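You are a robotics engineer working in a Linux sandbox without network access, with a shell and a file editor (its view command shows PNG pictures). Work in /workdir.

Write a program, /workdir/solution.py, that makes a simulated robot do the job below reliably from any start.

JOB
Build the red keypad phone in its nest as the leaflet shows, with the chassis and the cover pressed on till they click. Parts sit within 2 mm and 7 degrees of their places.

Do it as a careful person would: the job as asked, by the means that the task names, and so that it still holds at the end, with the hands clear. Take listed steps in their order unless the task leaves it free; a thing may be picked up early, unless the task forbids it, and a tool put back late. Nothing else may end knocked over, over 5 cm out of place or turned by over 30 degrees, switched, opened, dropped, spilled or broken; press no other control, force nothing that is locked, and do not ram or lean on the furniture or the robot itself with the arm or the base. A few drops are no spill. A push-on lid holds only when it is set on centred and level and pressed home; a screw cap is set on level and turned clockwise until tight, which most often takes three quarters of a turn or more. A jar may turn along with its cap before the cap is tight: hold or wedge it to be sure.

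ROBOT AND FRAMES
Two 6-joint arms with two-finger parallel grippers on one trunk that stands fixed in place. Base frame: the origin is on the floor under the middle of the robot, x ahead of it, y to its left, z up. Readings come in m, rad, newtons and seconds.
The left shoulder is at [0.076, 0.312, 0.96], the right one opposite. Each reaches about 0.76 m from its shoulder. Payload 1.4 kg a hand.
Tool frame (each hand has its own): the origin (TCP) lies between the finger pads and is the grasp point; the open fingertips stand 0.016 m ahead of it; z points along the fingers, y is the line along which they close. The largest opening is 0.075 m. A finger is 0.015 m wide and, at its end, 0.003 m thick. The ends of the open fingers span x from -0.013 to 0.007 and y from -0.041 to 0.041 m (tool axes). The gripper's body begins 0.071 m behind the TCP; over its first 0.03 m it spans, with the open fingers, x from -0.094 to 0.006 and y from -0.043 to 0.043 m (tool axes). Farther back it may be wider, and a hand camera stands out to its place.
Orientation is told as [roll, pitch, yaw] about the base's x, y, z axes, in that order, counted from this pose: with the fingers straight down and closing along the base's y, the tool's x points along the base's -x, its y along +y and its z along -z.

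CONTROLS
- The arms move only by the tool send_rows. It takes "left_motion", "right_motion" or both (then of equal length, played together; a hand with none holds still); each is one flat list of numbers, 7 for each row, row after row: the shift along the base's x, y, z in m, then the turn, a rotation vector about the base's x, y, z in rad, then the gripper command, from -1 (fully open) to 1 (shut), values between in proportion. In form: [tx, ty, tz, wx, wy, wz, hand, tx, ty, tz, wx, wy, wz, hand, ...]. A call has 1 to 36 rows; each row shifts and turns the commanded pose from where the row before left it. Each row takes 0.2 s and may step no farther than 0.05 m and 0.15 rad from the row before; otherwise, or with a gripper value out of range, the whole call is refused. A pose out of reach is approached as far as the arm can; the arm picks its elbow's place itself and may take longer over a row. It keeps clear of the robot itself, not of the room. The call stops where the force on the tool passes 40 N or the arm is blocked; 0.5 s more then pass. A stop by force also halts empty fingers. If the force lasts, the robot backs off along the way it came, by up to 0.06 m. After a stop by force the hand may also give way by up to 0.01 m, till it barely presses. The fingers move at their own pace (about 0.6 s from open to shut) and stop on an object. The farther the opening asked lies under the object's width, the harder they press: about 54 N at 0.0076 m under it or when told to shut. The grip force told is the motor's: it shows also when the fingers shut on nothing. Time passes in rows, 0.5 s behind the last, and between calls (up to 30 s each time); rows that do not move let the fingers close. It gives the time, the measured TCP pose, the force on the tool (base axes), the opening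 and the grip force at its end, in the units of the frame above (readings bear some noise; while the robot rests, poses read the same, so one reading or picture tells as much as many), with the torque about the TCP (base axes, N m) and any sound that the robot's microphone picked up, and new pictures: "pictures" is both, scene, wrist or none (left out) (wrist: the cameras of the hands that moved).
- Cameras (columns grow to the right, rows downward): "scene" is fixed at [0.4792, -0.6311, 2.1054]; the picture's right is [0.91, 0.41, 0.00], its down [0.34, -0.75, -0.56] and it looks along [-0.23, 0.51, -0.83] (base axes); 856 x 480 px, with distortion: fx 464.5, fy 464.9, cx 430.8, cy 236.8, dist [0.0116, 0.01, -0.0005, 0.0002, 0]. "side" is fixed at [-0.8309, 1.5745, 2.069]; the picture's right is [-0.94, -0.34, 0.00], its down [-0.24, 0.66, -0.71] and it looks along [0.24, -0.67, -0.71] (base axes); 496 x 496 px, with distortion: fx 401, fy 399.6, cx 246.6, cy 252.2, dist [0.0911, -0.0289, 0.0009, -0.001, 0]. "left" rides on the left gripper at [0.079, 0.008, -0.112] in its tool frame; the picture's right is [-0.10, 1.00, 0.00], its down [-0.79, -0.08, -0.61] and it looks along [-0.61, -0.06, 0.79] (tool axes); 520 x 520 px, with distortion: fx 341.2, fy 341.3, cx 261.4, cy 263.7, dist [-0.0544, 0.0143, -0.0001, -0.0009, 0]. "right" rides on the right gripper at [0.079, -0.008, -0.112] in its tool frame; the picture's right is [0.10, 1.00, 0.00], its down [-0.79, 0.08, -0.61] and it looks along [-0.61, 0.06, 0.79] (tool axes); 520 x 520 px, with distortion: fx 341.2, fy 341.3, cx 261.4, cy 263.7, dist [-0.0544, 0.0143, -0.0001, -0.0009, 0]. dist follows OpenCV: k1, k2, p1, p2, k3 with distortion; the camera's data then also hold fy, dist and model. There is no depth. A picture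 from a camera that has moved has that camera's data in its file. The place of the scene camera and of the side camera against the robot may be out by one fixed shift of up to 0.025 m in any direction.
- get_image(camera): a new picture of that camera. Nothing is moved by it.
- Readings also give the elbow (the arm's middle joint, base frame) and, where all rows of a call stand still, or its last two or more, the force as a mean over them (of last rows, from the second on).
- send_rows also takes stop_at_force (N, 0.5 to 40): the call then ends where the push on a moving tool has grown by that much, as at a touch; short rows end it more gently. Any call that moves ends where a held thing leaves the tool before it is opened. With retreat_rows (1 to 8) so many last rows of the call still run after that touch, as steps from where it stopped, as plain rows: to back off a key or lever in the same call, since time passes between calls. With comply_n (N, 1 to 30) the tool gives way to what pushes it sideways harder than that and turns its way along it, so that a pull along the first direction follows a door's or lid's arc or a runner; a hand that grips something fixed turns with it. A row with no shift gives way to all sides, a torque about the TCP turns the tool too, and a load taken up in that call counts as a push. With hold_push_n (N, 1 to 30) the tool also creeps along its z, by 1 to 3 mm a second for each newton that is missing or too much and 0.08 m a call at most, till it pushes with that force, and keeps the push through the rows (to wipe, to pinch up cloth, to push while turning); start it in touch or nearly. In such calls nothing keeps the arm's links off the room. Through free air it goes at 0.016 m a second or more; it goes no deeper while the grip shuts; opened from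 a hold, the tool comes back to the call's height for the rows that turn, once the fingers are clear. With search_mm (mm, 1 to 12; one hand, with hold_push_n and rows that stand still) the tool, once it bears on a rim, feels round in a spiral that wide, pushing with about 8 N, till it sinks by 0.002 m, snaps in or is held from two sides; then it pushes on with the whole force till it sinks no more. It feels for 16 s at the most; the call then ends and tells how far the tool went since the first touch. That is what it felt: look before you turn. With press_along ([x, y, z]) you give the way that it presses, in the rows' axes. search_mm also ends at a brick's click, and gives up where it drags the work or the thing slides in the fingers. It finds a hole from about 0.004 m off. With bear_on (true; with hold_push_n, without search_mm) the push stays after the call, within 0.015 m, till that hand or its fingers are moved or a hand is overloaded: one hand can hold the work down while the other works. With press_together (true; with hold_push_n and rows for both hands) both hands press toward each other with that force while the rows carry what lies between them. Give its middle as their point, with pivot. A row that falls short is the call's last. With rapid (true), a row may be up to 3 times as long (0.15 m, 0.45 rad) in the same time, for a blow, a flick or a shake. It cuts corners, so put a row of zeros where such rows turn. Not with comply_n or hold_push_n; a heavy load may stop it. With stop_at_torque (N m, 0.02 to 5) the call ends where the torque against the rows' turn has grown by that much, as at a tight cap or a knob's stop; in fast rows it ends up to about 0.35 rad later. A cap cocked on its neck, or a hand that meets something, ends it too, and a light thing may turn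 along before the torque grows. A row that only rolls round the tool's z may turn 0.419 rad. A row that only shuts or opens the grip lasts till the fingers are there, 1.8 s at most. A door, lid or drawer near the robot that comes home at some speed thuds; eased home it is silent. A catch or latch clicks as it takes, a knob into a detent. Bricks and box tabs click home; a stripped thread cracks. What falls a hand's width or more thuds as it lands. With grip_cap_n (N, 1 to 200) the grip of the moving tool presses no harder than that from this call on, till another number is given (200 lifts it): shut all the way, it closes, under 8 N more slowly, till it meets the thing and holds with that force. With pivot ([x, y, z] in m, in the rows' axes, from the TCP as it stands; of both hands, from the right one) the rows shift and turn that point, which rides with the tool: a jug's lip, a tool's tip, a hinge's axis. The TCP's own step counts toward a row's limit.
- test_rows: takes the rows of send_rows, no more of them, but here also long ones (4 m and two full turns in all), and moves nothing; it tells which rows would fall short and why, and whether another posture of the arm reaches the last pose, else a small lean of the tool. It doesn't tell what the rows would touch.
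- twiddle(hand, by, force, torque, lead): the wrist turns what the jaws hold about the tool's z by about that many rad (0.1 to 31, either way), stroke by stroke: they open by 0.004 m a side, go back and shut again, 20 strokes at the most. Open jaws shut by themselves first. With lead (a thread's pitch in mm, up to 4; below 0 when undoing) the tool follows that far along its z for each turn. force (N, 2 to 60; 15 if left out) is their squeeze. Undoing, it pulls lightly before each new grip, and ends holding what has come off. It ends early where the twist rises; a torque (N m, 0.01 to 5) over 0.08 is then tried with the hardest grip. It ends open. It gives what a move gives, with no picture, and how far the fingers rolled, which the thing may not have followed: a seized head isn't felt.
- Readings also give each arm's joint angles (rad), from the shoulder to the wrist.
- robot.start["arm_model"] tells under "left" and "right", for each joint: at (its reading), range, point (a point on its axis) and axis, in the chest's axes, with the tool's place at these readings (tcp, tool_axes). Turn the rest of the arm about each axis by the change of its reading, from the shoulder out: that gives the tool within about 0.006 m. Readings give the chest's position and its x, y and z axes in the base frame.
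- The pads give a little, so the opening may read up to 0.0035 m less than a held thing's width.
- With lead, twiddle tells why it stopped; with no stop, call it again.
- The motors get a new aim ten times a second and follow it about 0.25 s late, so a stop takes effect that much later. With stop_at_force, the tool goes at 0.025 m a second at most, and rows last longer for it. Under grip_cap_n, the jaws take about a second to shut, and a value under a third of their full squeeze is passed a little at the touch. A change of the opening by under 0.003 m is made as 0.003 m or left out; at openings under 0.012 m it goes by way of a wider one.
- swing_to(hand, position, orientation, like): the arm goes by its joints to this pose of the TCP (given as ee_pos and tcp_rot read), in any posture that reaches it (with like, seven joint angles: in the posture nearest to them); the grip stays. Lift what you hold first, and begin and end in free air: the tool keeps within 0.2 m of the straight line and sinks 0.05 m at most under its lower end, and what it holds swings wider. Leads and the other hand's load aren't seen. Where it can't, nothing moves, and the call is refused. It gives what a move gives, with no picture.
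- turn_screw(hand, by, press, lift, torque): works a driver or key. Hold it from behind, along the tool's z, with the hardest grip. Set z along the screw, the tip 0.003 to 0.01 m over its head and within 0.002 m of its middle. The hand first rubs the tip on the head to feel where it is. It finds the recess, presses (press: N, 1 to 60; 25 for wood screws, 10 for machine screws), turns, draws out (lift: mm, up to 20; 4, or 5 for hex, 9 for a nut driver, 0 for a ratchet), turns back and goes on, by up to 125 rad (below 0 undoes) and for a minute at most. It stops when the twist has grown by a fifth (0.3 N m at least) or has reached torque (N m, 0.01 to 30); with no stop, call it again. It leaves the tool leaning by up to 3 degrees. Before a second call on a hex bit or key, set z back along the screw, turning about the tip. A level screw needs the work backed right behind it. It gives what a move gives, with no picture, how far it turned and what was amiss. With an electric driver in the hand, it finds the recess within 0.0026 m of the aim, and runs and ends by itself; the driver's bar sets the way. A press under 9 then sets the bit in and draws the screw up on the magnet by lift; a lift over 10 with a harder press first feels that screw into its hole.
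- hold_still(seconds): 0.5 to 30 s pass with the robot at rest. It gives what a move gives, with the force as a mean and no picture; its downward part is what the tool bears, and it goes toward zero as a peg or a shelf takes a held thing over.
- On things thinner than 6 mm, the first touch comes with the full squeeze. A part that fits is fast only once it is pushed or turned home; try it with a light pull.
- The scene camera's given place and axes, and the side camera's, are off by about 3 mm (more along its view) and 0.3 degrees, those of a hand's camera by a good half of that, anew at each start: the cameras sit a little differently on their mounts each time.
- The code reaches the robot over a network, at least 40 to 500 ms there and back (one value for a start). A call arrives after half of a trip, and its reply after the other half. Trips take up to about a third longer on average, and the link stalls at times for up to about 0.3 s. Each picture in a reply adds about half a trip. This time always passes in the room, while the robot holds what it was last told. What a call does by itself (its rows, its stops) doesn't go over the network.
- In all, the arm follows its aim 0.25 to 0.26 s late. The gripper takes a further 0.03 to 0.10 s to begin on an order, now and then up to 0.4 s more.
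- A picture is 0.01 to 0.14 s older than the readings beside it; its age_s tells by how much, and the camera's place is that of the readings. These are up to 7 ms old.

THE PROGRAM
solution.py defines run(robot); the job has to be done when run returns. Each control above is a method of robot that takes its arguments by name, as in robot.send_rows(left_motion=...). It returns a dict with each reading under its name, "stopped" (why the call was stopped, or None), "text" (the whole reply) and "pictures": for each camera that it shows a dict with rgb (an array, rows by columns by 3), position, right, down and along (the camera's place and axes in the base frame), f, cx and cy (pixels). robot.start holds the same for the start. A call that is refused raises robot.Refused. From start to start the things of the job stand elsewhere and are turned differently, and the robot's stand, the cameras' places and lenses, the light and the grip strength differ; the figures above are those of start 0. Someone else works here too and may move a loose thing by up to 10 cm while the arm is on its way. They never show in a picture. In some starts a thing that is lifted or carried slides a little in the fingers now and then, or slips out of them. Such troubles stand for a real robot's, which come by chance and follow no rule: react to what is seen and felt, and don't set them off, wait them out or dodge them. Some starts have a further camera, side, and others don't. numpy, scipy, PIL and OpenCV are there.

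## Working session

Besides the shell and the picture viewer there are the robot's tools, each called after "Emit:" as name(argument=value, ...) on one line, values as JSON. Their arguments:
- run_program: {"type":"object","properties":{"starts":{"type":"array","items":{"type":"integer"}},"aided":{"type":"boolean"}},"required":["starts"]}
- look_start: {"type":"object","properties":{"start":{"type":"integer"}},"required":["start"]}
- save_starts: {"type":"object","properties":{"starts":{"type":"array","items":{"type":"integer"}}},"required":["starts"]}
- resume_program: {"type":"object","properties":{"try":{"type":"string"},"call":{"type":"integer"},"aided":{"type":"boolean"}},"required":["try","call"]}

Start 0 reads:
clock: 0.0
left_ee_pos: [0.2561, 0.4752, 0.9545]
left_tcp_rot: [0.016, 0.007, 0.003]
left_force: [-1.0, -0.1, -0.1]
left_torque: [-0.01, 0.04, 0.0]
left_opening: 0.075
left_grip_force: 0.2
left_joint angles: [-0.623, 0.098, 0.0, 1.826, 1.215, 1.587, -0.62]
left_elbow: [0.0969, 0.3269, 1.223]
right_ee_pos: [0.3359, -0.5136, 0.9555]
right_tcp_rot: [-0.014, -0.002, -0.003]
right_force: [0.1, 0.1, 0.3]
right_torque: [0.0, -0.01, 0.0]
right_opening: 0.075
right_grip_force: 0.1
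right_joint angles: [-0.585, 0.429, 0.0, 1.398, 1.304, 1.581, -0.581]
right_elbow: [0.1679, -0.3719, 1.2]
chest position: [-0.0002, 0.0001, 0.96]
chest axes: [[1.0, 0.0, 0.0], [0.0, 1.0, 0.0], [0.0, 0.0, 1.0]]
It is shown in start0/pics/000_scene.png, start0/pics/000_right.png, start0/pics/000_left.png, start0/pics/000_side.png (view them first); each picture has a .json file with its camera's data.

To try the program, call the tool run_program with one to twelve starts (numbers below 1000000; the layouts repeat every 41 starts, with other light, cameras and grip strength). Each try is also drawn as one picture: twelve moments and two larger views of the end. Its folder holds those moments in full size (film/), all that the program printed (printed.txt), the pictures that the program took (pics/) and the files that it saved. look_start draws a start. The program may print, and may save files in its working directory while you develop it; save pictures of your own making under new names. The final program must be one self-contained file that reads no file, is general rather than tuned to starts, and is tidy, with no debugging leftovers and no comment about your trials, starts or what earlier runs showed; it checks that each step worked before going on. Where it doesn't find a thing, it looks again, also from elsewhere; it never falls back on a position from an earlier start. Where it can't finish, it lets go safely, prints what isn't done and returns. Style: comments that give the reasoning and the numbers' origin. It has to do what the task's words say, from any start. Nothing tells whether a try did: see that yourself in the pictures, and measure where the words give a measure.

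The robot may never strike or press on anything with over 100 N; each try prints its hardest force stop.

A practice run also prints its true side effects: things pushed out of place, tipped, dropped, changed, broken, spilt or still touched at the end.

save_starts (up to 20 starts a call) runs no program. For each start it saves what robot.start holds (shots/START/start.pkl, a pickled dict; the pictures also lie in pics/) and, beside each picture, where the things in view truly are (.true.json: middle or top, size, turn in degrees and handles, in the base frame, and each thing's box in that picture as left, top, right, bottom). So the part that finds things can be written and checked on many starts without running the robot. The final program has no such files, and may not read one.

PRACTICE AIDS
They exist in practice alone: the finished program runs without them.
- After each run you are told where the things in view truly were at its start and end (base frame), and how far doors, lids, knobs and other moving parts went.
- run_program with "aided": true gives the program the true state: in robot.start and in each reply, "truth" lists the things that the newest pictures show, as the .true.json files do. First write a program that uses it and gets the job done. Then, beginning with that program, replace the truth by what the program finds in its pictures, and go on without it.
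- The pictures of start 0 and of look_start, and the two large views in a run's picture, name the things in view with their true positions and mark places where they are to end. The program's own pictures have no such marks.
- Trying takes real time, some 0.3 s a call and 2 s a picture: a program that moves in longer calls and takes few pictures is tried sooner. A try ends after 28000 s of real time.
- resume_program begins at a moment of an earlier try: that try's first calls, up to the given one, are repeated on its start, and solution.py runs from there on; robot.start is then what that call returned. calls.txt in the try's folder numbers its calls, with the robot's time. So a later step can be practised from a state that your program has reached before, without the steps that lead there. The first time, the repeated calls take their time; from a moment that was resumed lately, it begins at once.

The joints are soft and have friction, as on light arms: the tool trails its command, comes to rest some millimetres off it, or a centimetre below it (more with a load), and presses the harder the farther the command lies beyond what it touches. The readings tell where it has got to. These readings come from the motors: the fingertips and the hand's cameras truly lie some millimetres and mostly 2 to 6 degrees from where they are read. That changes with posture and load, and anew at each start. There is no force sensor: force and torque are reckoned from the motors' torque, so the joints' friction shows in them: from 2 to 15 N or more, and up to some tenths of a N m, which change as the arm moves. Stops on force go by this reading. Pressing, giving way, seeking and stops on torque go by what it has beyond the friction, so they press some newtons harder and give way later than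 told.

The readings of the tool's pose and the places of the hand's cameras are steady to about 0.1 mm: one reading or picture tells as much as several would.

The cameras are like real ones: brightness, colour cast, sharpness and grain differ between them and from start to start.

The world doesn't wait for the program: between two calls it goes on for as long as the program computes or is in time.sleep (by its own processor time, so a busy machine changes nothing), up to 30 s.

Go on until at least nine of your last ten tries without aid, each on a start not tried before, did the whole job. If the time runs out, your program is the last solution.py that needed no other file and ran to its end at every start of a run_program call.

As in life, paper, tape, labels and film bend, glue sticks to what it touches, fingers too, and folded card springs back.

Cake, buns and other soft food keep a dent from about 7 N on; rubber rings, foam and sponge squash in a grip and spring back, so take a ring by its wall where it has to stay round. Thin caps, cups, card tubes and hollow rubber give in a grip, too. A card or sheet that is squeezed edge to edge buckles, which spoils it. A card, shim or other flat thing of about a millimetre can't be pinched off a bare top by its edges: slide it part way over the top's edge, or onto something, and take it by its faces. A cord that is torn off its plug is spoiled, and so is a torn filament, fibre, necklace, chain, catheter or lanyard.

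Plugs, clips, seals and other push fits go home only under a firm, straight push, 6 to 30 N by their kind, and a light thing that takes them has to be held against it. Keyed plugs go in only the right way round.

```bash
cd /workdir; ls -laR . | head -60; cat start0/pics/*.json
```

```text
.:
total 16
drwxr-xr-x  4 agent agent 4096 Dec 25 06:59 .
drwxr-xr-x 22 root  root  4096 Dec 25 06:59 ..
drwxr-xr-x  2 agent agent 4096 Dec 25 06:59 pics
drwxr-xr-x  3 agent agent 4096 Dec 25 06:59 start0

./pics:
total 8
drwxr-xr-x 2 agent agent 4096 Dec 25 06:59 .
drwxr-xr-x 4 agent agent 4096 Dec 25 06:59 ..

./start0:
total 12
drwxr-xr-x 3 agent agent 4096 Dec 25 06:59 .
drwxr-xr-x 4 agent agent 4096 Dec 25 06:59 ..
drwxr-xr-x 2 agent agent 4096 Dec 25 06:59 pics

./start0/pics:
total 1812
drwxr-xr-x 2 agent agent   4096 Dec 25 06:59 .
drwxr-xr-x 3 agent agent   4096 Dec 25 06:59 ..
-rw-r--r-- 1 agent agent    278 Jan  1  1970 000_left.json
-rw-r--r-- 1 agent agent 377934 Jan  1  1970 000_left.png
-rw-r--r-- 1 agent agent    279 Jan  1  1970 000_right.json
-rw-r--r-- 1 agent agent 362518 Jan  1  1970 000_right.png
-rw-r--r-- 1 agent agent    272 Jan  1  1970 000_scene.json
-rw-r--r-- 1 agent agent 713751 Jan  1  1970 000_scene.png
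-rw-r--r-- 1 agent agent    277 Jan  1  1970 000_side.json
-rw-r--r-- 1 agent agent 368171 Jan  1  1970 000_side.png
{"position": [0.1786, 0.4814, 1.0669], "right": [0.0941, 0.9954, 0.0153], "down": [0.7912, -0.084, 0.6057], "along": [0.6042, -0.0449, -0.7955], "f": 341.2, "cx": 261.4, "cy": 263.7, "fy": 341.3, "dist": [-0.0544, 0.0143, -0.0001, -0.0009, 0], "model": "radial", "age_s": 0.029}{"position": [0.2561, -0.5184, 1.0686], "right": [-0.0949, 0.9954, -0.0136], "down": [0.7856, 0.0833, 0.613], "along": [0.6114, 0.0475, -0.7899], "f": 341.2, "cx": 261.4, "cy": 263.7, "fy": 341.3, "dist": [-0.0544, 0.0143, -0.0001, -0.0009, 0], "model": "radial", "age_s": 0.034}{"position": [0.4792, -0.6311, 2.1054], "right": [0.9105, 0.4135, 0.0], "down": [0.3423, -0.7537, -0.561], "along": [-0.232, 0.5108, -0.8278], "f": 464.5, "cx": 430.8, "cy": 236.8, "fy": 464.9, "dist": [0.0116, 0.01, -0.0005, 0.0002, 0], "model": "radial", "age_s": 0.046}{"position": [-0.8309, 1.5745, 2.069], "right": [-0.9399, -0.3416, 0.0], "down": [-0.2412, 0.6636, -0.7081], "along": [0.2419, -0.6656, -0.7061], "f": 401.0, "cx": 246.6, "cy": 252.2, "fy": 399.6, "dist": [0.0911, -0.0289, 0.0009, -0.001, 0], "model": "radial", "age_s": 0.052}
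```

View /workdir/start0/pics/000_scene.png

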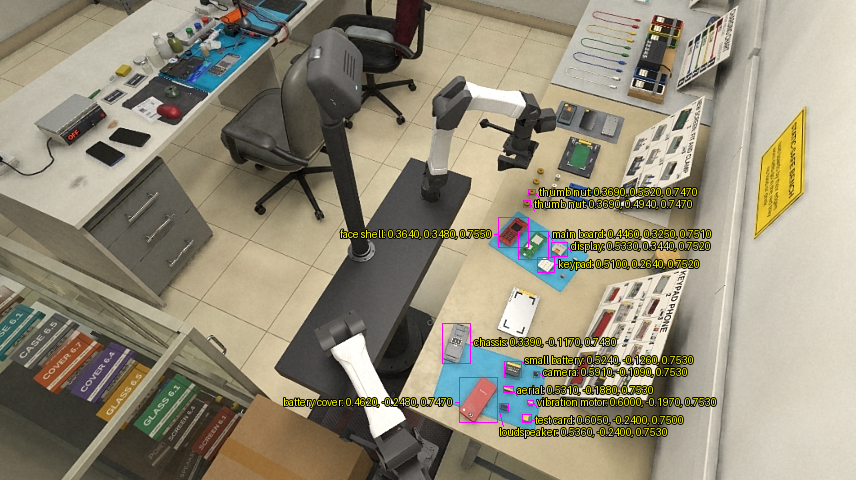

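View /workdir/start0/pics/000_right.png

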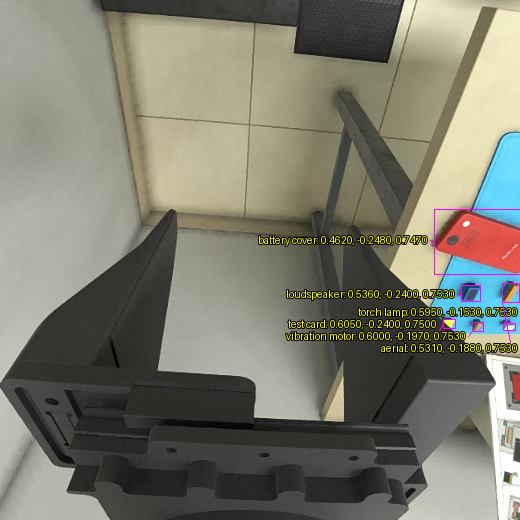

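View /workdir/start0/pics/000_left.png

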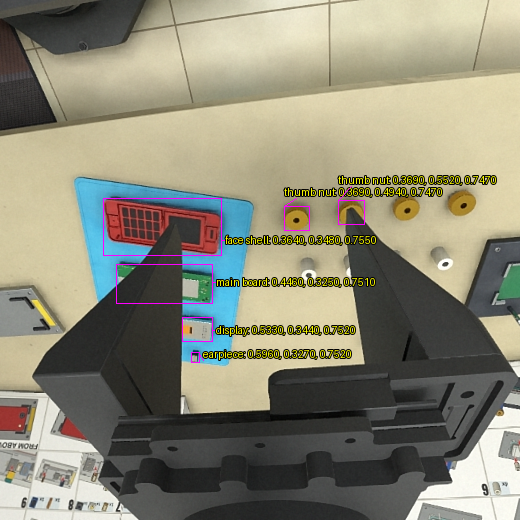

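View /workdir/start0/pics/000_side.png

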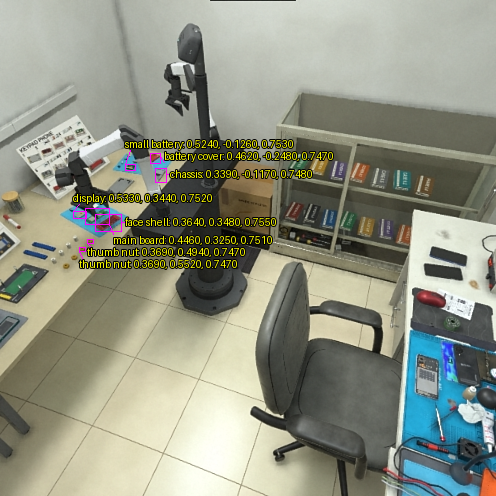

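Emit:
save_starts(starts=[0,1,2,3,4,5,6,7,8,9,10,11,12,13,14,15,16,17,18,19])

```text
shots/0: start.pkl, pics/000_scene.true.json, pics/000_right.true.json, pics/000_left.true.json, pics/000_side.true.json
shots/1: start.pkl, pics/000_scene.true.json, pics/000_right.true.json, pics/000_left.true.json, pics/000_side.true.json
shots/2: start.pkl, pics/000_scene.true.json, pics/000_right.true.json, pics/000_left.true.json, pics/000_side.true.json
shots/3: start.pkl, pics/000_scene.true.json, pics/000_right.true.json, pics/000_left.true.json, pics/000_side.true.json
shots/4: start.pkl, pics/000_scene.true.json, pics/000_right.true.json, pics/000_left.true.json, pics/000_side.true.json
shots/5: start.pkl, pics/000_scene.true.json, pics/000_right.true.json, pics/000_left.true.json, pics/000_side.true.json
shots/6: start.pkl, pics/000_scene.true.json, pics/000_right.true.json, pics/000_left.true.json, pics/000_side.true.json
shots/7: start.pkl, pics/000_scene.true.json, pics/000_right.true.json, pics/000_left.true.json, pics/000_side.true.json
shots/8: start.pkl, pics/000_scene.true.json, pics/000_right.true.json, pics/000_left.true.json, pics/000_side.true.json
shots/9: start.pkl, pics/000_scene.true.json, pics/000_right.true.json, pics/000_left.true.json, pics/000_side.true.json
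shots/10: start.pkl, pics/000_scene.true.json, pics/000_right.true.json, pics/000_left.true.json, pics/000_side.true.json
shots/11: start.pkl, pics/000_scene.true.json, pics/000_right.true.json, pics/000_left.true.json, pics/000_side.true.json
shots/12: start.pkl, pics/000_scene.true.json, pics/000_right.true.json, pics/000_left.true.json, pics/000_side.true.json
shots/13: start.pkl, pics/000_scene.true.json, pics/000_right.true.json, pics/000_left.true.json, pics/000_side.true.json
shots/14: start.pkl, pics/000_scene.true.json, pics/000_right.true.json, pics/000_left.true.json, pics/000_side.true.json
shots/15: start.pkl, pics/000_scene.true.json, pics/000_right.true.json, pics/000_left.true.json, pics/000_side.true.json
shots/16: start.pkl, pics/000_scene.true.json, pics/000_right.true.json, pics/000_left.true.json, pics/000_side.true.json
shots/17: start.pkl, pics/000_scene.true.json, pics/000_right.true.json, pics/000_left.true.json, pics/000_side.true.json
shots/18: start.pkl, pics/000_scene.true.json, pics/000_right.true.json, pics/000_left.true.json, pics/000_side.true.json
shots/19: start.pkl, pics/000_scene.true.json, pics/000_right.true.json, pics/000_left.true.json, pics/000_side.true.json
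```

```bash
cd /workdir; nproc; free -g; python3 -c "import numpy,scipy,cv2,PIL,sys;print(sys.version,numpy.__version__,scipy.__version__,cv2.__version__,PIL.__version__)"; pip list 2>/dev/null
```

```text
2
               total        used        free      shared  buff/cache   available
Mem:               3           0           3           0           0           3
Swap:              0           0           0
3.13.15 (main, Aug  5 2026, 12:25:43) [GCC 15.3.0] 2.3.5 1.16.1 4.12.0 12.3.0
```

Emit:
save_starts(starts=[20,21,22,23,24,25,26,27,28,29,30,31,32,33,34,35,36,37,38,39])

```text
shots/20: start.pkl, pics/000_scene.true.json, pics/000_right.true.json, pics/000_left.true.json, pics/000_side.true.json
shots/21: start.pkl, pics/000_scene.true.json, pics/000_right.true.json, pics/000_left.true.json, pics/000_side.true.json
shots/22: start.pkl, pics/000_scene.true.json, pics/000_right.true.json, pics/000_left.true.json, pics/000_side.true.json
shots/23: start.pkl, pics/000_scene.true.json, pics/000_right.true.json, pics/000_left.true.json, pics/000_side.true.json
shots/24: start.pkl, pics/000_scene.true.json, pics/000_right.true.json, pics/000_left.true.json, pics/000_side.true.json
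shots/25: start.pkl, pics/000_scene.true.json, pics/000_right.true.json, pics/000_left.true.json, pics/000_side.true.json
shots/26: start.pkl, pics/000_scene.true.json, pics/000_right.true.json, pics/000_left.true.json, pics/000_side.true.json
shots/27: start.pkl, pics/000_scene.true.json, pics/000_right.true.json, pics/000_left.true.json, pics/000_side.true.json
shots/28: start.pkl, pics/000_scene.true.json, pics/000_right.true.json, pics/000_left.true.json, pics/000_side.true.json
shots/29: start.pkl, pics/000_scene.true.json, pics/000_right.true.json, pics/000_left.true.json, pics/000_side.true.json
shots/30: start.pkl, pics/000_scene.true.json, pics/000_right.true.json, pics/000_left.true.json, pics/000_side.true.json
shots/31: start.pkl, pics/000_scene.true.json, pics/000_right.true.json, pics/000_left.true.json, pics/000_side.true.json
shots/32: start.pkl, pics/000_scene.true.json, pics/000_right.true.json, pics/000_left.true.json, pics/000_side.true.json
shots/33: start.pkl, pics/000_scene.true.json, pics/000_right.true.json, pics/000_left.true.json, pics/000_side.true.json
shots/34: start.pkl, pics/000_scene.true.json, pics/000_right.true.json, pics/000_left.true.json, pics/000_side.true.json
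shots/35: start.pkl, pics/000_scene.true.json, pics/000_right.true.json, pics/000_left.true.json, pics/000_side.true.json
shots/36: start.pkl, pics/000_scene.true.json, pics/000_right.true.json, pics/000_left.true.json, pics/000_side.true.json
shots/37: start.pkl, pics/000_scene.true.json, pics/000_right.true.json, pics/000_left.true.json, pics/000_side.true.json
shots/38: start.pkl, pics/000_scene.true.json, pics/000_right.true.json, pics/000_left.true.json, pics/000_side.true.json
shots/39: start.pkl, pics/000_scene.true.json, pics/000_right.true.json, pics/000_left.true.json, pics/000_side.true.json
```

```bash
cd /workdir; ls shots/0 shots/0/pics; cat shots/0/pics/000_scene.true.json; echo; cat shots/0/pics/000_left.true.json; python3 -c "
import pickle
s=pickle.load(open('shots/0/start.pkl','rb'))
for k,v in s.items():
    if k=='pictures':
        for c,p in v.items(): print(c,{a:(b if a!='rgb' else b.shape) for a,b in p.items()})
    else: print(k,repr(v))
"
```

```text
shots/0:
pics
start.pkl

shots/0/pics:
000_left.json
000_left.png
000_left.true.json
000_right.json
000_right.png
000_right.true.json
000_scene.json
000_scene.png
000_scene.true.json
000_side.json
000_side.png
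000_side.true.json
{"time_s": 0.0, "things": [{"name": "face shell", "centre": [0.364, 0.348, 0.755], "size": [0.124, 0.054, 0.01], "yaw": -106.0, "tilt": 0, "foot_top_z": [0.75, 0.76], "box": [498, 217, 528, 247]}, {"name": "earpiece", "centre": [0.596, 0.327, 0.752], "size": [0.01, 0.018, 0.005], "yaw": -106.0, "tilt": 0, "foot_top_z": [0.75, 0.755]}, {"name": "display", "centre": [0.533, 0.344, 0.752], "size": [0.042, 0.04, 0.005], "yaw": -106.0, "tilt": 0, "foot_top_z": [0.75, 0.755], "box": [551, 242, 567, 256]}, {"name": "keypad", "centre": [0.51, 0.264, 0.752], "size": [0.044, 0.042, 0.005], "yaw": -106.0, "tilt": 0, "foot_top_z": [0.75, 0.755], "box": [537, 257, 554, 272]}, {"name": "main board", "centre": [0.446, 0.325, 0.751], "size": [0.116, 0.047, 0.003], "yaw": -106.0, "tilt": 0, "foot_top_z": [0.75, 0.753], "box": [518, 231, 548, 259]}, {"name": "camera", "centre": [0.591, -0.109, 0.753], "size": [0.013, 0.013, 0.006], "yaw": -84.0, "tilt": 0, "foot_top_z": [0.75, 0.756], "box": [533, 371, 539, 377]}, {"name": "torch lamp", "centre": [0.595, -0.153, 0.753], "size": [0.011, 0.009, 0.006], "yaw": -84.0, "tilt": 0, "foot_top_z": [0.75, 0.756]}, {"name": "loudspeaker", "centre": [0.536, -0.24, 0.753], "size": [0.015, 0.024, 0.006], "yaw": -84.0, "tilt": 0, "foot_top_z": [0.75, 0.756], "box": [499, 403, 508, 411]}, {"name": "vibration motor", "centre": [0.6, -0.197, 0.753], "size": [0.009, 0.016, 0.006], "yaw": -84.0, "tilt": 0, "foot_top_z": [0.75, 0.756], "box": [527, 400, 533, 404]}, {"name": "small battery", "centre": [0.524, -0.126, 0.753], "size": [0.038, 0.044, 0.006], "yaw": -84.0, "tilt": 0, "foot_top_z": [0.75, 0.756], "box": [504, 361, 521, 377]}, {"name": "aerial", "centre": [0.531, -0.188, 0.753], "size": [0.007, 0.03, 0.006], "yaw": -84.0, "tilt":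 0, "foot_top_z": [0.75, 0.756], "box": [503, 386, 513, 392]}, {"name": "test card", "centre": [0.605, -0.24, 0.75], "size": [0.015, 0.025, 0.001], "yaw": -84.0, "tilt": 0, "foot_top_z": [0.75, 0.751], "box": [522, 414, 531, 422]}, {"name": "chassis", "centre": [0.339, -0.117, 0.748], "size": [0.124, 0.054, 0.012], "yaw": -85.0, "tilt": 3, "foot_top_z": [0.74, 0.756], "box": [442, 323, 470, 363]}, {"name": "battery cover", "centre": [0.462, -0.248, 0.747], "size": [0.124, 0.054, 0.009], "yaw": 77.0, "tilt": 0, "foot_top_z": [0.743, 0.752], "box": [459, 377, 497, 422]}, {"name": "thumb nut", "centre": [0.369, 0.494, 0.747], "size": [0.025, 0.025, 0.014], "yaw": -90.0, "tilt": 0, "foot_top_z": [0.74, 0.754], "box": [523, 200, 530, 207]}, {"name": "thumb nut", "centre": [0.369, 0.552, 0.747], "size": [0.025, 0.025, 0.014], "yaw": -90.0, "tilt": 0, "foot_top_z": [0.74, 0.754], "box": [528, 189, 535, 195]}]}
{"time_s": 0.0, "things": [{"name": "face shell", "centre": [0.364, 0.348, 0.755], "size": [0.124, 0.054, 0.01], "yaw": -106.0, "tilt": 0, "foot_top_z": [0.75, 0.76], "box": [103, 198, 221, 255]}, {"name": "earpiece", "centre": [0.596, 0.327, 0.752], "size": [0.01, 0.018, 0.005], "yaw": -106.0, "tilt": 0, "foot_top_z": [0.75, 0.755], "box": [191, 352, 199, 362]}, {"name": "display", "centre": [0.533, 0.344, 0.752], "size": [0.042, 0.04, 0.005], "yaw": -106.0, "tilt": 0, "foot_top_z": [0.75, 0.755], "box": [182, 317, 212, 341]}, {"name": "keypad", "centre": [0.51, 0.264, 0.752], "size": [0.044, 0.042, 0.005], "yaw": -106.0, "tilt": 0, "foot_top_z": [0.75, 0.755]}, {"name": "main board", "centre": [0.446, 0.325, 0.751], "size": [0.116, 0.047, 0.003], "yaw": -106.0, "tilt": 0, "foot_top_z": [0.75, 0.753], "box": [116, 264, 212, 303]}, {"name": "camera", "centre": [0.591, -0.109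, 0.753], "size": [0.013, 0.013, 0.006], "yaw": -84.0, "tilt": 0, "foot_top_z": [0.75, 0.756]}, {"name": "torch lamp", "centre": [0.595, -0.153, 0.753], "size": [0.011, 0.009, 0.006], "yaw": -84.0, "tilt": 0, "foot_top_z": [0.75, 0.756]}, {"name": "loudspeaker", "centre": [0.536, -0.24, 0.753], "size": [0.015, 0.024, 0.006], "yaw": -84.0, "tilt": 0, "foot_top_z": [0.75, 0.756]}, {"name": "vibration motor", "centre": [0.6, -0.197, 0.753], "size": [0.009, 0.016, 0.006], "yaw": -84.0, "tilt": 0, "foot_top_z": [0.75, 0.756]}, {"name": "small battery", "centre": [0.524, -0.126, 0.753], "size": [0.038, 0.044, 0.006], "yaw": -84.0, "tilt": 0, "foot_top_z": [0.75, 0.756]}, {"name": "aerial", "centre": [0.531, -0.188, 0.753], "size": [0.007, 0.03, 0.006], "yaw": -84.0, "tilt": 0, "foot_top_z": [0.75, 0.756]}, {"name": "test card", "centre": [0.605, -0.24, 0.75], "size": [0.015, 0.025, 0.001], "yaw": -84.0, "tilt": 0, "foot_top_z": [0.75, 0.751]}, {"name": "chassis", "centre": [0.339, -0.117, 0.748], "size": [0.124, 0.054, 0.012], "yaw": -85.0, "tilt": 3, "foot_top_z": [0.74, 0.756]}, {"name": "battery cover", "centre": [0.462, -0.248, 0.747], "size": [0.124, 0.054, 0.009], "yaw": 77.0, "tilt": 0, "foot_top_z": [0.743, 0.752]}, {"name": "thumb nut", "centre": [0.369, 0.494, 0.747], "size": [0.025, 0.025, 0.014], "yaw": -90.0, "tilt": 0, "foot_top_z": [0.74, 0.754], "box": [284, 206, 309, 230]}, {"name": "thumb nut", "centre": [0.369, 0.552, 0.747], "size": [0.025, 0.025, 0.014], "yaw": -90.0, "tilt": 0, "foot_top_z": [0.74, 0.754], "box": [338, 200, 364, 224]}]}stopped None
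text 'clock: 0.0\nleft_ee_pos: [0.2561, 0.4752, 0.9545]\nleft_tcp_rot: [0.016, 0.007, 0.003]\nleft_force: [-1.0, -0.1, -0.1]\nleft_torque: [-0.01, 0.04, 0.0]\nleft_opening: 0.075\nleft_grip_force: 0.2\nleft_joint angles: [-0.623, 0.098, 0.0, 1.826, 1.215, 1.587, -0.62]\nleft_elbow: [0.0969, 0.3269, 1.223]\nright_ee_pos: [0.3359, -0.5136, 0.9555]\nright_tcp_rot: [-0.014, -0.002, -0.003]\nright_force: [0.1, 0.1, 0.3]\nright_torque: [0.0, -0.01, 0.0]\nright_opening: 0.075\nright_grip_force: 0.1\nright_joint angles: [-0.585, 0.429, 0.0, 1.398, 1.304, 1.581, -0.581]\nright_elbow: [0.1679, -0.3719, 1.2]\nchest position: [-0.0002, 0.0001, 0.96]\nchest axes: [[1.0, 0.0, 0.0], [0.0, 1.0, 0.0], [0.0, 0.0, 1.0]]'
clock 0.0
left_ee_pos [0.2561, 0.4752, 0.9545]
left_tcp_rot [0.016, 0.007, 0.003]
left_force [-1.0, -0.1, -0.1]
left_torque [-0.01, 0.04, 0.0]
left_opening 0.075
left_grip_force 0.2
left_joint angles [-0.623, 0.098, 0.0, 1.826, 1.215, 1.587, -0.62]
left_elbow [0.0969, 0.3269, 1.223]
right_ee_pos [0.3359, -0.5136, 0.9555]
right_tcp_rot [-0.014, -0.002, -0.003]
right_force [0.1, 0.1, 0.3]
right_torque [0.0, -0.01, 0.0]
right_opening 0.075
right_grip_force 0.1
right_joint angles [-0.585, 0.429, 0.0, 1.398, 1.304, 1.581, -0.581]
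right_elbow [0.1679, -0.3719, 1.2]
chest position [-0.0002, 0.0001, 0.96]
chest axes [[1.0, 0.0, 0.0], [0.0, 1.0, 0.0], [0.0, 0.0, 1.0]]
scene {'position': array([ 0.4792, -0.6311,  2.1054]), 'right': array([0.9105, 0.4135, 0.    ]), 'down': array([ 0.3423, -0.7537, -0.561 ]), 'along': array([-0.232 ,  0.5108, -0.8278]), 'f': 464.5, 'cx': 430.8, 'cy': 236.8, 'fy': 464.9, 'dist': array([ 0.0116,  0.01  , -0.0005,  0.0002,  0.    ]), 'model': 'radial', 'age_s': 0.046, 'rgb': (480, 856, 3)}
right {'position': array([ 0.2561, -0.5184,  1.0686]), 'right': array([-0.0949,  0.9954, -0.0136]), 'down': array([0.7856, 0.0833, 0.613 ]), 'along': array([ 0.6114,  0.0475, -0.7899]), 'f': 341.2, 'cx': 261.4, 'cy': 263.7, 'fy': 341.3, 'dist': array([-0.0544,  0.0143, -0.0001, -0.0009,  0.    ]), 'model': 'radial', 'age_s': 0.034, 'rgb': (520, 520, 3)}
left {'position': array([0.1786, 0.4814, 1.0669]), 'right': array([0.0941, 0.9954, 0.0153]), 'down': array([ 0.7912, -0.084 ,  0.6057]), 'along': array([ 0.6042, -0.0449, -0.7955]), 'f': 341.2, 'cx': 261.4, 'cy': 263.7, 'fy': 341.3, 'dist': array([-0.0544,  0.0143, -0.0001, -0.0009,  0.    ]), 'model': 'radial', 'age_s': 0.029, 'rgb': (520, 520, 3)}
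side {'position': array([-0.8309,  1.5745,  2.069 ]), 'right': array([-0.9399, -0.3416,  0.    ]), 'down': array([-0.2412,  0.6636, -0.7081]), 'along': array([ 0.2419, -0.6656, -0.7061]), 'f': 401.0, 'cx': 246.6, 'cy': 252.2, 'fy': 399.6, 'dist': array([ 0.0911, -0.0289,  0.0009, -0.001 ,  0.    ]), 'model': 'radial', 'age_s': 0.052, 'rgb': (496, 496, 3)}
arm_model {'left': {'at': [-0.62221, 0.09809, 0.0, 1.82509, 1.2151, 1.58685, -0.61942], 'range': [[-2.58309, 3.01942], [-1.53589, 2.05949], [0.0, 0.0], [0.03491, 3.05433], [-1.53589, 1.53589], [0.03491, 3.10669], [-2.05949, 2.05949]], 'point': [[0.06, 0.3, -0.0409], [0.0763, 0.3116, 0.0], [0.0763, 0.3116, 0.0], [0.0973, 0.3267, 0.2627], [0.3009, 0.4728, 0.2345], [0.3332, 0.496, 0.1606], [0.3009, 0.4735, 0.1252]], 'axis': [[0.0, 0.0, -1.0], [-0.5829, 0.8126, 0.0], [0.0, 0.0, 0.0], [-0.5829, 0.8126, 0.0], [-0.5829, 0.8126, 0.0], [0.8125, 0.5829, 0.0034], [0.0066, -0.0149, 0.9999]], 'slides': [False, False, False, False, False, False, False], 'tcp': [0.256, 0.4753, -0.0055], 'tool_axes': [[-1.0, -0.003, 0.0065], [-0.0029, 0.9999, 0.015], [-0.0066, 0.0149, -0.9999]]}, 'right': {'at': [-0.58451, 0.42987, 0.0, 1.39766, 1.30428, 1.58144, -0.58137], 'range': [[-2.58309, 3.01942], [-1.53589, 2.05949], [0.0, 0.0], [0.03491, 3.05433], [-1.53589, 1.53589], [0.03491, 3.10669], [-2.05949, 2.05949]], 'point': [[0.06, -0.3, -0.0409], [0.0767, -0.311, 0.0], [0.0767, -0.311, 0.0], [0.1684, -0.3717, 0.24], [0.3788, -0.5109, 0.2358], [0.4123, -0.5331, 0.1622], [0.3795, -0.5118, 0.1265]], 'axis': [[0.0, 0.0, 1.0], [0.5518, 0.834, 0.0], [0.0, 0.0, 0.0], [0.5518, 0.834, 0.0], [0.5518, 0.834, 0.0], [-0.834, 0.5517, -0.0098], [0.0023, -0.0142, -0.9999]], 'slides': [False, False, False, False, False, False, False], 'tcp': [0.3358, -0.5135, -0.0046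], 'tool_axes': [[-1.0, 0.0032, -0.0024], [0.0032, 0.9999, -0.0142], [0.0023, -0.0142, -0.9999]]}}
```

Emit:
save_starts(starts=[40,41,42])

```text
shots/40: start.pkl, pics/000_scene.true.json, pics/000_right.true.json, pics/000_left.true.json, pics/000_side.true.json
shots/41: start.pkl, pics/000_scene.true.json, pics/000_right.true.json, pics/000_left.true.json, pics/000_side.true.json
shots/42: start.pkl, pics/000_scene.true.json, pics/000_right.true.json, pics/000_left.true.json, pics/000_side.true.json
```

```bash
cd /workdir; mkdir -p tools view; cat > tools/a1.py <<'E'
import pickle,json,numpy as np,cv2,glob
for s in range(43):
    st=pickle.load(open(f'shots/{s}/start.pkl','rb'))
    T={}
    for f in glob.glob(f'shots/{s}/pics/*.true.json'):
        for t in json.load(open(f))['things']: T[t['name']]=t
    p=st['pictures']['scene']
    print(s,list(st['pictures']),np.round(p['position'],2),p['rgb'].shape,round(p['f']),st['chest position'],len(T))
    print('   ',' | '.join(f"{n[:9]} {T[n]['centre'][0]:.2f},{T[n]['centre'][1]:.2f},{T[n]['foot_top_z'][0]:.3f} {T[n]['yaw']:.0f} t{T[n]['tilt']}" for n in ['face shell','main board','small battery','chassis','battery cover'] if n in T))
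E
python3 tools/a1.py
```

```text
0 ['scene', 'right', 'left', 'side'] [ 0.48 -0.63  2.11] (480, 856, 3) 464 [-0.0002, 0.0001, 0.96] 15
    face shel 0.36,0.35,0.750 -106 t0 | main boar 0.45,0.33,0.750 -106 t0 | small bat 0.52,-0.13,0.750 -84 t0 | chassis 0.34,-0.12,0.740 -85 t3 | battery c 0.46,-0.25,0.743 77 t0
1 ['scene', 'right', 'left', 'side'] [-0.48  1.54  1.71] (480, 856, 3) 468 [-0.0001, -0.0002, 0.96] 13
    face shel 0.31,0.39,0.750 -99 t0 | main boar 0.39,0.38,0.750 -99 t0 | small bat 0.48,-0.07,0.750 -77 t0 | chassis 0.29,0.16,0.740 -125 t0 | battery c 0.39,-0.08,0.743 82 t0
2 ['scene', 'right', 'left', 'side'] [0.57 0.97 1.94] (480, 856, 3) 535 [-0.0001, 0.0001, 0.9601] 16
    face shel 0.28,0.21,0.750 -95 t0 | main boar 0.37,0.21,0.750 -95 t0 | small bat 0.42,-0.13,0.750 -97 t0 | chassis 0.24,-0.13,0.743 -83 t0 | battery c 0.60,-0.30,0.740 19 t0
3 ['scene', 'right', 'left', 'side'] [-0.41  1.43  1.87] (480, 856, 3) 492 [0.0001, 0.0001, 0.9602] 15
    face shel 0.24,0.25,0.750 -84 t0 | main boar 0.33,0.26,0.750 -84 t0 | small bat 0.41,-0.16,0.750 -104 t0 | chassis 0.21,-0.25,0.743 -105 t0 | battery c 0.24,0.02,0.740 158 t0
4 ['scene', 'right', 'left', 'side'] [0.03 1.49 1.66] (480, 856, 3) 460 [0.0, 0.0001, 0.9601] 16
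    face shel 0.26,0.25,0.750 -92 t0 | main boar 0.35,0.24,0.750 -92 t0 | small bat 0.37,-0.16,0.750 -88 t0 | chassis 0.24,0.02,0.740 28 t0 | battery c 0.52,0.05,0.740 -91 t0
5 ['scene', 'right', 'left', 'side'] [-0.41  1.79  1.84] (480, 856, 3) 591 [-0.0, -0.0001, 0.96] 16
    face shel 0.24,0.27,0.750 -110 t0 | main boar 0.33,0.23,0.750 -110 t0 | small bat 0.42,-0.15,0.750 -90 t0 | chassis 0.25,-0.05,0.740 22 t0 | battery c 0.46,-0.35,0.740 160 t0
6 ['scene', 'right', 'left', 'side'] [-0.29  0.66  2.33] (480, 856, 3) 522 [-0.0001, -0.0002, 0.9601] 16
    face shel 0.25,0.15,0.750 -84 t0 | main boar 0.33,0.16,0.750 -84 t0 | small bat 0.38,-0.23,0.750 -83 t0 | chassis 0.28,-0.40,0.740 -156 t4 | battery c 0.22,-0.07,0.740 -81 t0
7 ['scene', 'right', 'left', 'side'] [ 0.76 -0.74  1.79] (480, 856, 3) 479 [0.0002, -0.0, 0.9601] 16
    face shel 0.28,0.22,0.750 -78 t0 | main boar 0.36,0.24,0.750 -78 t0 | small bat 0.54,-0.18,0.750 -98 t0 | chassis 0.30,-0.01,0.740 -63 t0 | battery c 0.40,-0.21,0.743 -115 t0
8 ['scene', 'right', 'left', 'side'] [-0.62 -0.48  2.32] (480, 856, 3) 520 [-0.0001, -0.0001, 0.96] 16
    face shel 0.28,0.08,0.750 -77 t0 | main boar 0.36,0.10,0.750 -77 t0 | small bat 0.41,-0.28,0.750 -93 t0 | chassis 0.23,-0.14,0.740 -34 t0 | battery c 0.24,-0.39,0.743 104 t0
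9 ['scene', 'right', 'left', 'side'] [-0.67 -0.8   2.06] (480, 856, 3) 513 [0.0001, -0.0, 0.96] 16
    face shel 0.32,0.14,0.750 -90 t0 | main boar 0.40,0.14,0.750 -90 t0 | small bat 0.44,-0.19,0.750 -90 t0 | chassis 0.29,-0.31,0.743 66 t0 | battery c 0.29,-0.11,0.740 43 t2
10 ['scene', 'right', 'left', 'side'] [0.73 0.71 2.01] (480, 856, 3) 556 [-0.0001, 0.0, 0.9599] 16
    face shel 0.35,0.29,0.750 -102 t0 | main boar 0.43,0.27,0.750 -102 t0 | small bat 0.53,-0.11,0.750 -92 t0 | chassis 0.35,0.04,0.740 41 t0 | battery c 0.38,-0.25,0.743 -41 t0
11 ['scene', 'right', 'left', 'side'] [0.28 1.3  1.66] (480, 856, 3) 483 [0.0001, -0.0, 0.96] 16
    face shel 0.25,0.29,0.750 -98 t0 | main boar 0.33,0.28,0.750 -98 t0 | small bat 0.41,-0.16,0.750 -89 t0 | chassis 0.24,-0.31,0.743 -89 t0 | battery c 0.23,0.05,0.740 92 t0
12 ['scene', 'right', 'left', 'side'] [-0.87 -0.04  2.32] (480, 856, 3) 517 [0.0, 0.0001, 0.9602] 15
    face shel 0.27,0.17,0.750 -89 t0 | main boar 0.35,0.18,0.750 -89 t0 | small bat 0.43,-0.19,0.750 -97 t0 | chassis 0.23,-0.28,0.743 -42 t0 | battery c 0.24,-0.09,0.740 92 t2
13 ['scene', 'right', 'left', 'side'] [ 0.75 -0.86  1.37] (480, 856, 3) 600 [0.0001, 0.0001, 0.9599] 16
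    face shel 0.30,0.17,0.750 -98 t0 | main boar 0.39,0.16,0.750 -98 t0 | small bat 0.47,-0.17,0.750 -87 t0 | chassis 0.41,-0.39,0.740 -173 t0 | battery c 0.30,-0.10,0.740 54 t2
14 ['scene', 'right', 'left', 'side'] [0.33 1.35 1.65] (480, 856, 3) 479 [-0.0002, -0.0001, 0.9601] 16
    face shel 0.25,0.20,0.750 -78 t0 | main boar 0.33,0.22,0.750 -78 t0 | small bat 0.44,-0.14,0.750 -83 t0 | chassis 0.28,-0.26,0.743 -102 t0 | battery c 0.37,-0.21,0.743 -83 t0
15 ['scene', 'right', 'left', 'side'] [0.67 0.37 2.02] (480, 856, 3) 441 [-0.0001, -0.0, 0.9599] 16
    face shel 0.26,0.30,0.750 -105 t0 | main boar 0.34,0.28,0.750 -105 t0 | small bat 0.43,-0.14,0.750 -91 t0 | chassis 0.26,-0.07,0.740 -63 t2 | battery c 0.35,-0.20,0.743 -91 t0
16 ['scene', 'right', 'left', 'side'] [ 0.53 -0.77  1.88] (480, 856, 3) 509 [0.0, -0.0001, 0.9598] 15
    face shel 0.32,0.32,0.750 -100 t0 | main boar 0.40,0.31,0.750 -100 t0 | small bat 0.47,-0.14,0.750 -86 t0 | chassis 0.29,-0.13,0.740 110 t3 | battery c 0.31,-0.26,0.743 -147 t0
17 ['scene', 'right', 'left', 'side'] [-0.41  0.78  2.32] (480, 856, 3) 455 [0.0001, 0.0001, 0.9599] 15
    face shel 0.32,0.21,0.750 -78 t0 | main boar 0.41,0.23,0.750 -78 t0 | small bat 0.43,-0.18,0.750 -95 t0 | chassis 0.26,-0.23,0.743 -95 t0 | battery c 0.30,-0.11,0.740 -167 t2
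18 ['scene', 'right', 'left', 'side'] [ 0.65 -0.48  1.94] (480, 856, 3) 399 [0.0, -0.0001, 0.9599] 15
    face shel 0.27,0.21,0.750 -73 t0 | main boar 0.35,0.24,0.750 -73 t0 | small bat 0.43,-0.17,0.750 -89 t0 | chassis 0.26,-0.28,0.743 158 t0 | battery c 0.25,-0.04,0.740 54 t0
19 ['scene', 'right', 'left', 'side'] [-1.16 -0.88  1.71] (480, 856, 3) 516 [-0.0, -0.0001, 0.9599] 15
    face shel 0.32,0.22,0.750 -93 t0 | main boar 0.40,0.21,0.750 -93 t0 | small bat 0.48,-0.19,0.750 -98 t0 | chassis 0.45,-0.40,0.740 -9 t0 | battery c 0.29,-0.04,0.740 162 t0
20 ['scene', 'right', 'left', 'side'] [0.11 1.94 2.11] (480, 856, 3) 646 [-0.0002, 0.0001, 0.9599] 15
    face shel 0.24,0.14,0.750 -96 t0 | main boar 0.32,0.13,0.750 -96 t0 | small bat 0.42,-0.25,0.750 -90 t0 | chassis 0.28,-0.09,0.740 -95 t0 | battery c 0.23,-0.36,0.743 -46 t0
21 ['scene', 'right', 'left', 'side'] [0.69 0.92 1.83] (480, 856, 3) 509 [0.0, -0.0001, 0.96] 15
    face shel 0.32,0.27,0.750 -80 t0 | main boar 0.41,0.28,0.750 -80 t0 | small bat 0.49,-0.09,0.750 -81 t0 | chassis 0.29,0.07,0.740 47 t0 | battery c 0.54,-0.31,0.740 176 t0
22 ['scene', 'right', 'left', 'side'] [0.65 0.6  1.94] (480, 856, 3) 535 [0.0, 0.0, 0.9599] 16
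    face shel 0.24,0.20,0.750 -95 t0 | main boar 0.32,0.19,0.750 -95 t0 | small bat 0.43,-0.17,0.750 -88 t0 | chassis 0.19,-0.11,0.740 90 t0 | battery c 0.27,-0.27,0.743 17 t0
23 ['scene', 'right', 'left', 'side'] [-0.89 -0.66  2.17] (480, 856, 3) 527 [0.0, 0.0001, 0.96] 13
    face shel 0.33,0.17,0.750 -114 t0 | main boar 0.40,0.14,0.750 -114 t0 | small bat 0.47,-0.29,0.750 -85 t0 | chassis 0.32,-0.16,0.740 169 t0 | battery c 0.29,-0.39,0.743 5 t0
24 ['scene', 'right', 'left', 'side'] [-0.56  1.55  1.67] (480, 856, 3) 487 [-0.0001, 0.0001, 0.96] 15
    face shel 0.28,0.33,0.750 -95 t0 | main boar 0.37,0.32,0.750 -95 t0 | small bat 0.43,-0.10,0.750 -95 t0 | chassis 0.22,-0.18,0.740 -109 t3 | battery c 0.32,-0.04,0.740 -41 t3
25 ['scene', 'right', 'left', 'side'] [0.63 0.72 2.  ] (480, 856, 3) 526 [0.0002, -0.0001, 0.9599] 16
    face shel 0.32,0.19,0.750 -88 t0 | main boar 0.40,0.19,0.750 -88 t0 | small bat 0.47,-0.20,0.750 -90 t0 | chassis 0.54,-0.40,0.740 -163 t0 | battery c 0.29,-0.08,0.740 -65 t0
26 ['scene', 'right', 'left', 'side'] [0.59 0.5  2.14] (480, 856, 3) 440 [0.0001, -0.0001, 0.96] 15
    face shel 0.33,0.30,0.750 -84 t0 | main boar 0.42,0.31,0.750 -84 t0 | small bat 0.45,-0.08,0.750 -104 t0 | chassis 0.48,-0.30,0.740 -177 t0 | battery c 0.32,-0.11,0.743 4 t0
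27 ['scene', 'right', 'left', 'side'] [ 0.54 -0.63  1.99] (480, 856, 3) 479 [-0.0002, -0.0001, 0.96] 16
    face shel 0.24,0.33,0.750 -89 t0 | main boar 0.33,0.33,0.750 -89 t0 | small bat 0.45,-0.07,0.750 -87 t0 | chassis 0.25,0.08,0.740 -160 t0 | battery c 0.31,-0.20,0.743 -82 t0
28 ['scene', 'right', 'left', 'side'] [0.59 0.61 2.12] (480, 856, 3) 539 [-0.0, -0.0, 0.9599] 16
    face shel 0.30,0.21,0.750 -96 t0 | main boar 0.39,0.21,0.750 -96 t0 | small bat 0.54,-0.16,0.750 -101 t0 | chassis 0.34,-0.16,0.743 92 t0 | battery c 0.43,-0.30,0.740 -125 t3
29 ['scene', 'right', 'left', 'side'] [0.59 1.13 2.22] (480, 856, 3) 617 [-0.0001, 0.0001, 0.9601] 15
    face shel 0.27,0.20,0.750 -85 t0 | main boar 0.36,0.20,0.750 -85 t0 | small bat 0.41,-0.20,0.750 -90 t0 | chassis 0.26,-0.06,0.740 -144 t0 | battery c 0.31,-0.31,0.743 93 t0
30 ['scene', 'right', 'left', 'side'] [-0.7   1.77  1.86] (480, 856, 3) 633 [0.0001, 0.0001, 0.9599] 16
    face shel 0.29,0.35,0.750 -103 t0 | main boar 0.37,0.33,0.750 -103 t0 | small bat 0.49,-0.08,0.750 -89 t0 | chassis 0.30,-0.00,0.740 -123 t2 | battery c 0.46,-0.29,0.740 170 t0
31 ['scene', 'right', 'left', 'side'] [ 0.38 -0.45  2.16] (480, 856, 3) 433 [-0.0001, 0.0001, 0.9599] 15
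    face shel 0.32,0.38,0.750 -113 t0 | main boar 0.40,0.34,0.750 -113 t0 | small bat 0.46,-0.07,0.750 -92 t0 | chassis 0.32,0.09,0.740 178 t0 | battery c 0.29,-0.20,0.743 11 t0
32 ['scene', 'right', 'left', 'side'] [ 0.51 -0.59  2.02] (480, 856, 3) 429 [0.0001, -0.0, 0.9599] 16
    face shel 0.24,0.22,0.750 -102 t0 | main boar 0.33,0.20,0.750 -102 t0 | small bat 0.42,-0.18,0.750 -89 t0 | chassis 0.24,-0.12,0.740 166 t3 | battery c 0.20,-0.32,0.740 99 t3
33 ['scene', 'right', 'left', 'side'] [0.76 0.1  2.14] (480, 856, 3) 386 [0.0002, -0.0, 0.9601] 15
    face shel 0.38,0.25,0.750 -98 t0 | main boar 0.47,0.24,0.750 -98 t0 | small bat 0.52,-0.15,0.750 -90 t0 | chassis 0.32,-0.28,0.740 -117 t2 | battery c 0.69,-0.30,0.740 -103 t0
34 ['scene', 'right', 'left', 'side'] [0.54 0.98 1.85] (480, 856, 3) 503 [0.0, 0.0, 0.9601] 16
    face shel 0.26,0.24,0.750 -96 t0 | main boar 0.35,0.23,0.750 -96 t0 | small bat 0.41,-0.14,0.750 -88 t0 | chassis 0.37,-0.33,0.740 151 t2 | battery c 0.19,-0.06,0.740 -84 t2
35 ['scene', 'right', 'left', 'side'] [-0.89 -0.03  2.33] (480, 856, 3) 552 [-0.0, 0.0, 0.96] 16
    face shel 0.23,0.17,0.750 -76 t0 | main boar 0.32,0.19,0.750 -76 t0 | small bat 0.39,-0.14,0.750 -99 t0 | chassis 0.24,-0.06,0.740 62 t2 | battery c 0.33,-0.30,0.740 -5 t3
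36 ['scene', 'right', 'left', 'side'] [ 0.69 -0.18  2.16] (480, 856, 3) 352 [0.0, -0.0001, 0.96] 15
    face shel 0.36,0.29,0.750 -92 t0 | main boar 0.45,0.29,0.750 -92 t0 | small bat 0.55,-0.10,0.750 -98 t0 | chassis 0.50,-0.28,0.740 17 t2 | battery c 0.36,0.03,0.740 -158 t0
37 ['scene', 'right', 'left', 'side'] [0.58 0.51 2.15] (480, 856, 3) 527 [-0.0, 0.0, 0.9602] 15
    face shel 0.33,0.16,0.750 -89 t0 | main boar 0.42,0.16,0.750 -89 t0 | small bat 0.53,-0.29,0.750 -85 t0 | chassis 0.40,-0.30,0.743 -38 t0 | battery c 0.59,-0.16,0.740 116 t0
38 ['scene', 'right', 'left', 'side'] [ 0.66 -0.87  1.8 ] (480, 856, 3) 502 [0.0, 0.0, 0.9602] 16
    face shel 0.31,0.15,0.750 -79 t0 | main boar 0.40,0.17,0.750 -79 t0 | small bat 0.47,-0.27,0.750 -85 t0 | chassis 0.35,-0.26,0.743 -40 t0 | battery c 0.29,-0.07,0.740 -16 t0
39 ['scene', 'right', 'left', 'side'] [0.7  1.73 2.33] (480, 856, 3) 646 [-0.0, 0.0002, 0.9602] 13
    face shel 0.34,0.27,0.750 -85 t0 | main boar 0.43,0.28,0.750 -85 t0 | small bat 0.57,-0.14,0.750 -97 t0 | chassis 0.34,0.07,0.740 -41 t0 | battery c 0.39,-0.17,0.743 145 t0
40 ['scene', 'right', 'left', 'side'] [0.69 0.82 1.79] (480, 856, 3) 491 [-0.0, 0.0001, 0.96] 15
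    face shel 0.32,0.20,0.750 -97 t0 | main boar 0.40,0.19,0.750 -97 t0 | small bat 0.46,-0.19,0.750 -86 t0 | chassis 0.29,-0.11,0.740 80 t1 | battery c 0.38,-0.38,0.740 162 t2
41 ['scene', 'right', 'left', 'side'] [-0.11  1.67  2.09] (480, 856, 3) 585 [-0.0, -0.0, 0.9602] 15
    face shel 0.36,0.35,0.750 -106 t0 | main boar 0.45,0.33,0.750 -106 t0 | small bat 0.52,-0.13,0.750 -84 t0 | chassis 0.34,-0.12,0.740 -85 t3 | battery c 0.46,-0.25,0.743 77 t0
42 ['scene', 'right', 'left', 'side'] [ 0.55 -0.52  2.04] (480, 856, 3) 446 [0.0001, -0.0002, 0.9601] 16
    face shel 0.31,0.39,0.750 -99 t0 | main boar 0.39,0.38,0.750 -99 t0 | small bat 0.48,-0.07,0.750 -77 t0 | chassis 0.29,0.16,0.740 -125 t0 | battery c 0.39,-0.08,0.743 82 t0
```

```bash
cd /workdir; cat > tools/a2.py <<'E'
import pickle,json,numpy as np,cv2,glob
def proj(p,X):
    d=np.asarray(X,float)-p['position']; x=d@p['right']/(d@p['along']); y=d@p['down']/(d@p['along'])
    k1,k2,p1,p2,k3=p['dist']; r2=x*x+y*y; g=1+k1*r2+k2*r2*r2+k3*r2**3
    return p['cx']+p['f']*(x*g+2*p1*x*y+p2*(r2+2*x*x)), p['cy']+p['fy']*(y*g+p1*(r2+2*y*y)+2*p2*x*y)
def ortho(p,z=0.745,x0=0.1,x1=0.9,y0=-0.6,y1=0.6,res=0.002):
    xs=np.arange(x1,x0,-res); ys=np.arange(y1,y0,-res)
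    X=np.stack([np.repeat(xs[:,None],len(ys),1),np.repeat(ys[None],len(xs),0),np.full((len(xs),len(ys)),z)],-1)
    u,v=proj(p,X)
    return cv2.remap(p['rgb'],u.astype('f4'),v.astype('f4'),cv2.INTER_CUBIC)
if __name__=='__main__':
  for k in range(0,42,9):
    ims=[]
    for s in range(k,min(k+9,43)):
        st=pickle.load(open(f'shots/{s}/start.pkl','rb'))
        im=ortho(st['pictures']['scene']).copy(); cv2.putText(im,str(s),(5,25),0,0.8,(255,0,255),2); ims.append(im)
    while len(ims)<9: ims.append(ims[0]*0)
    cv2.imwrite(f'view/ortho{k}.png',np.vstack([np.hstack(ims[i:i+3]) for i in (0,3,6)])[...,::-1])
E
python3 tools/a2.py
```

```text
(no output)
```

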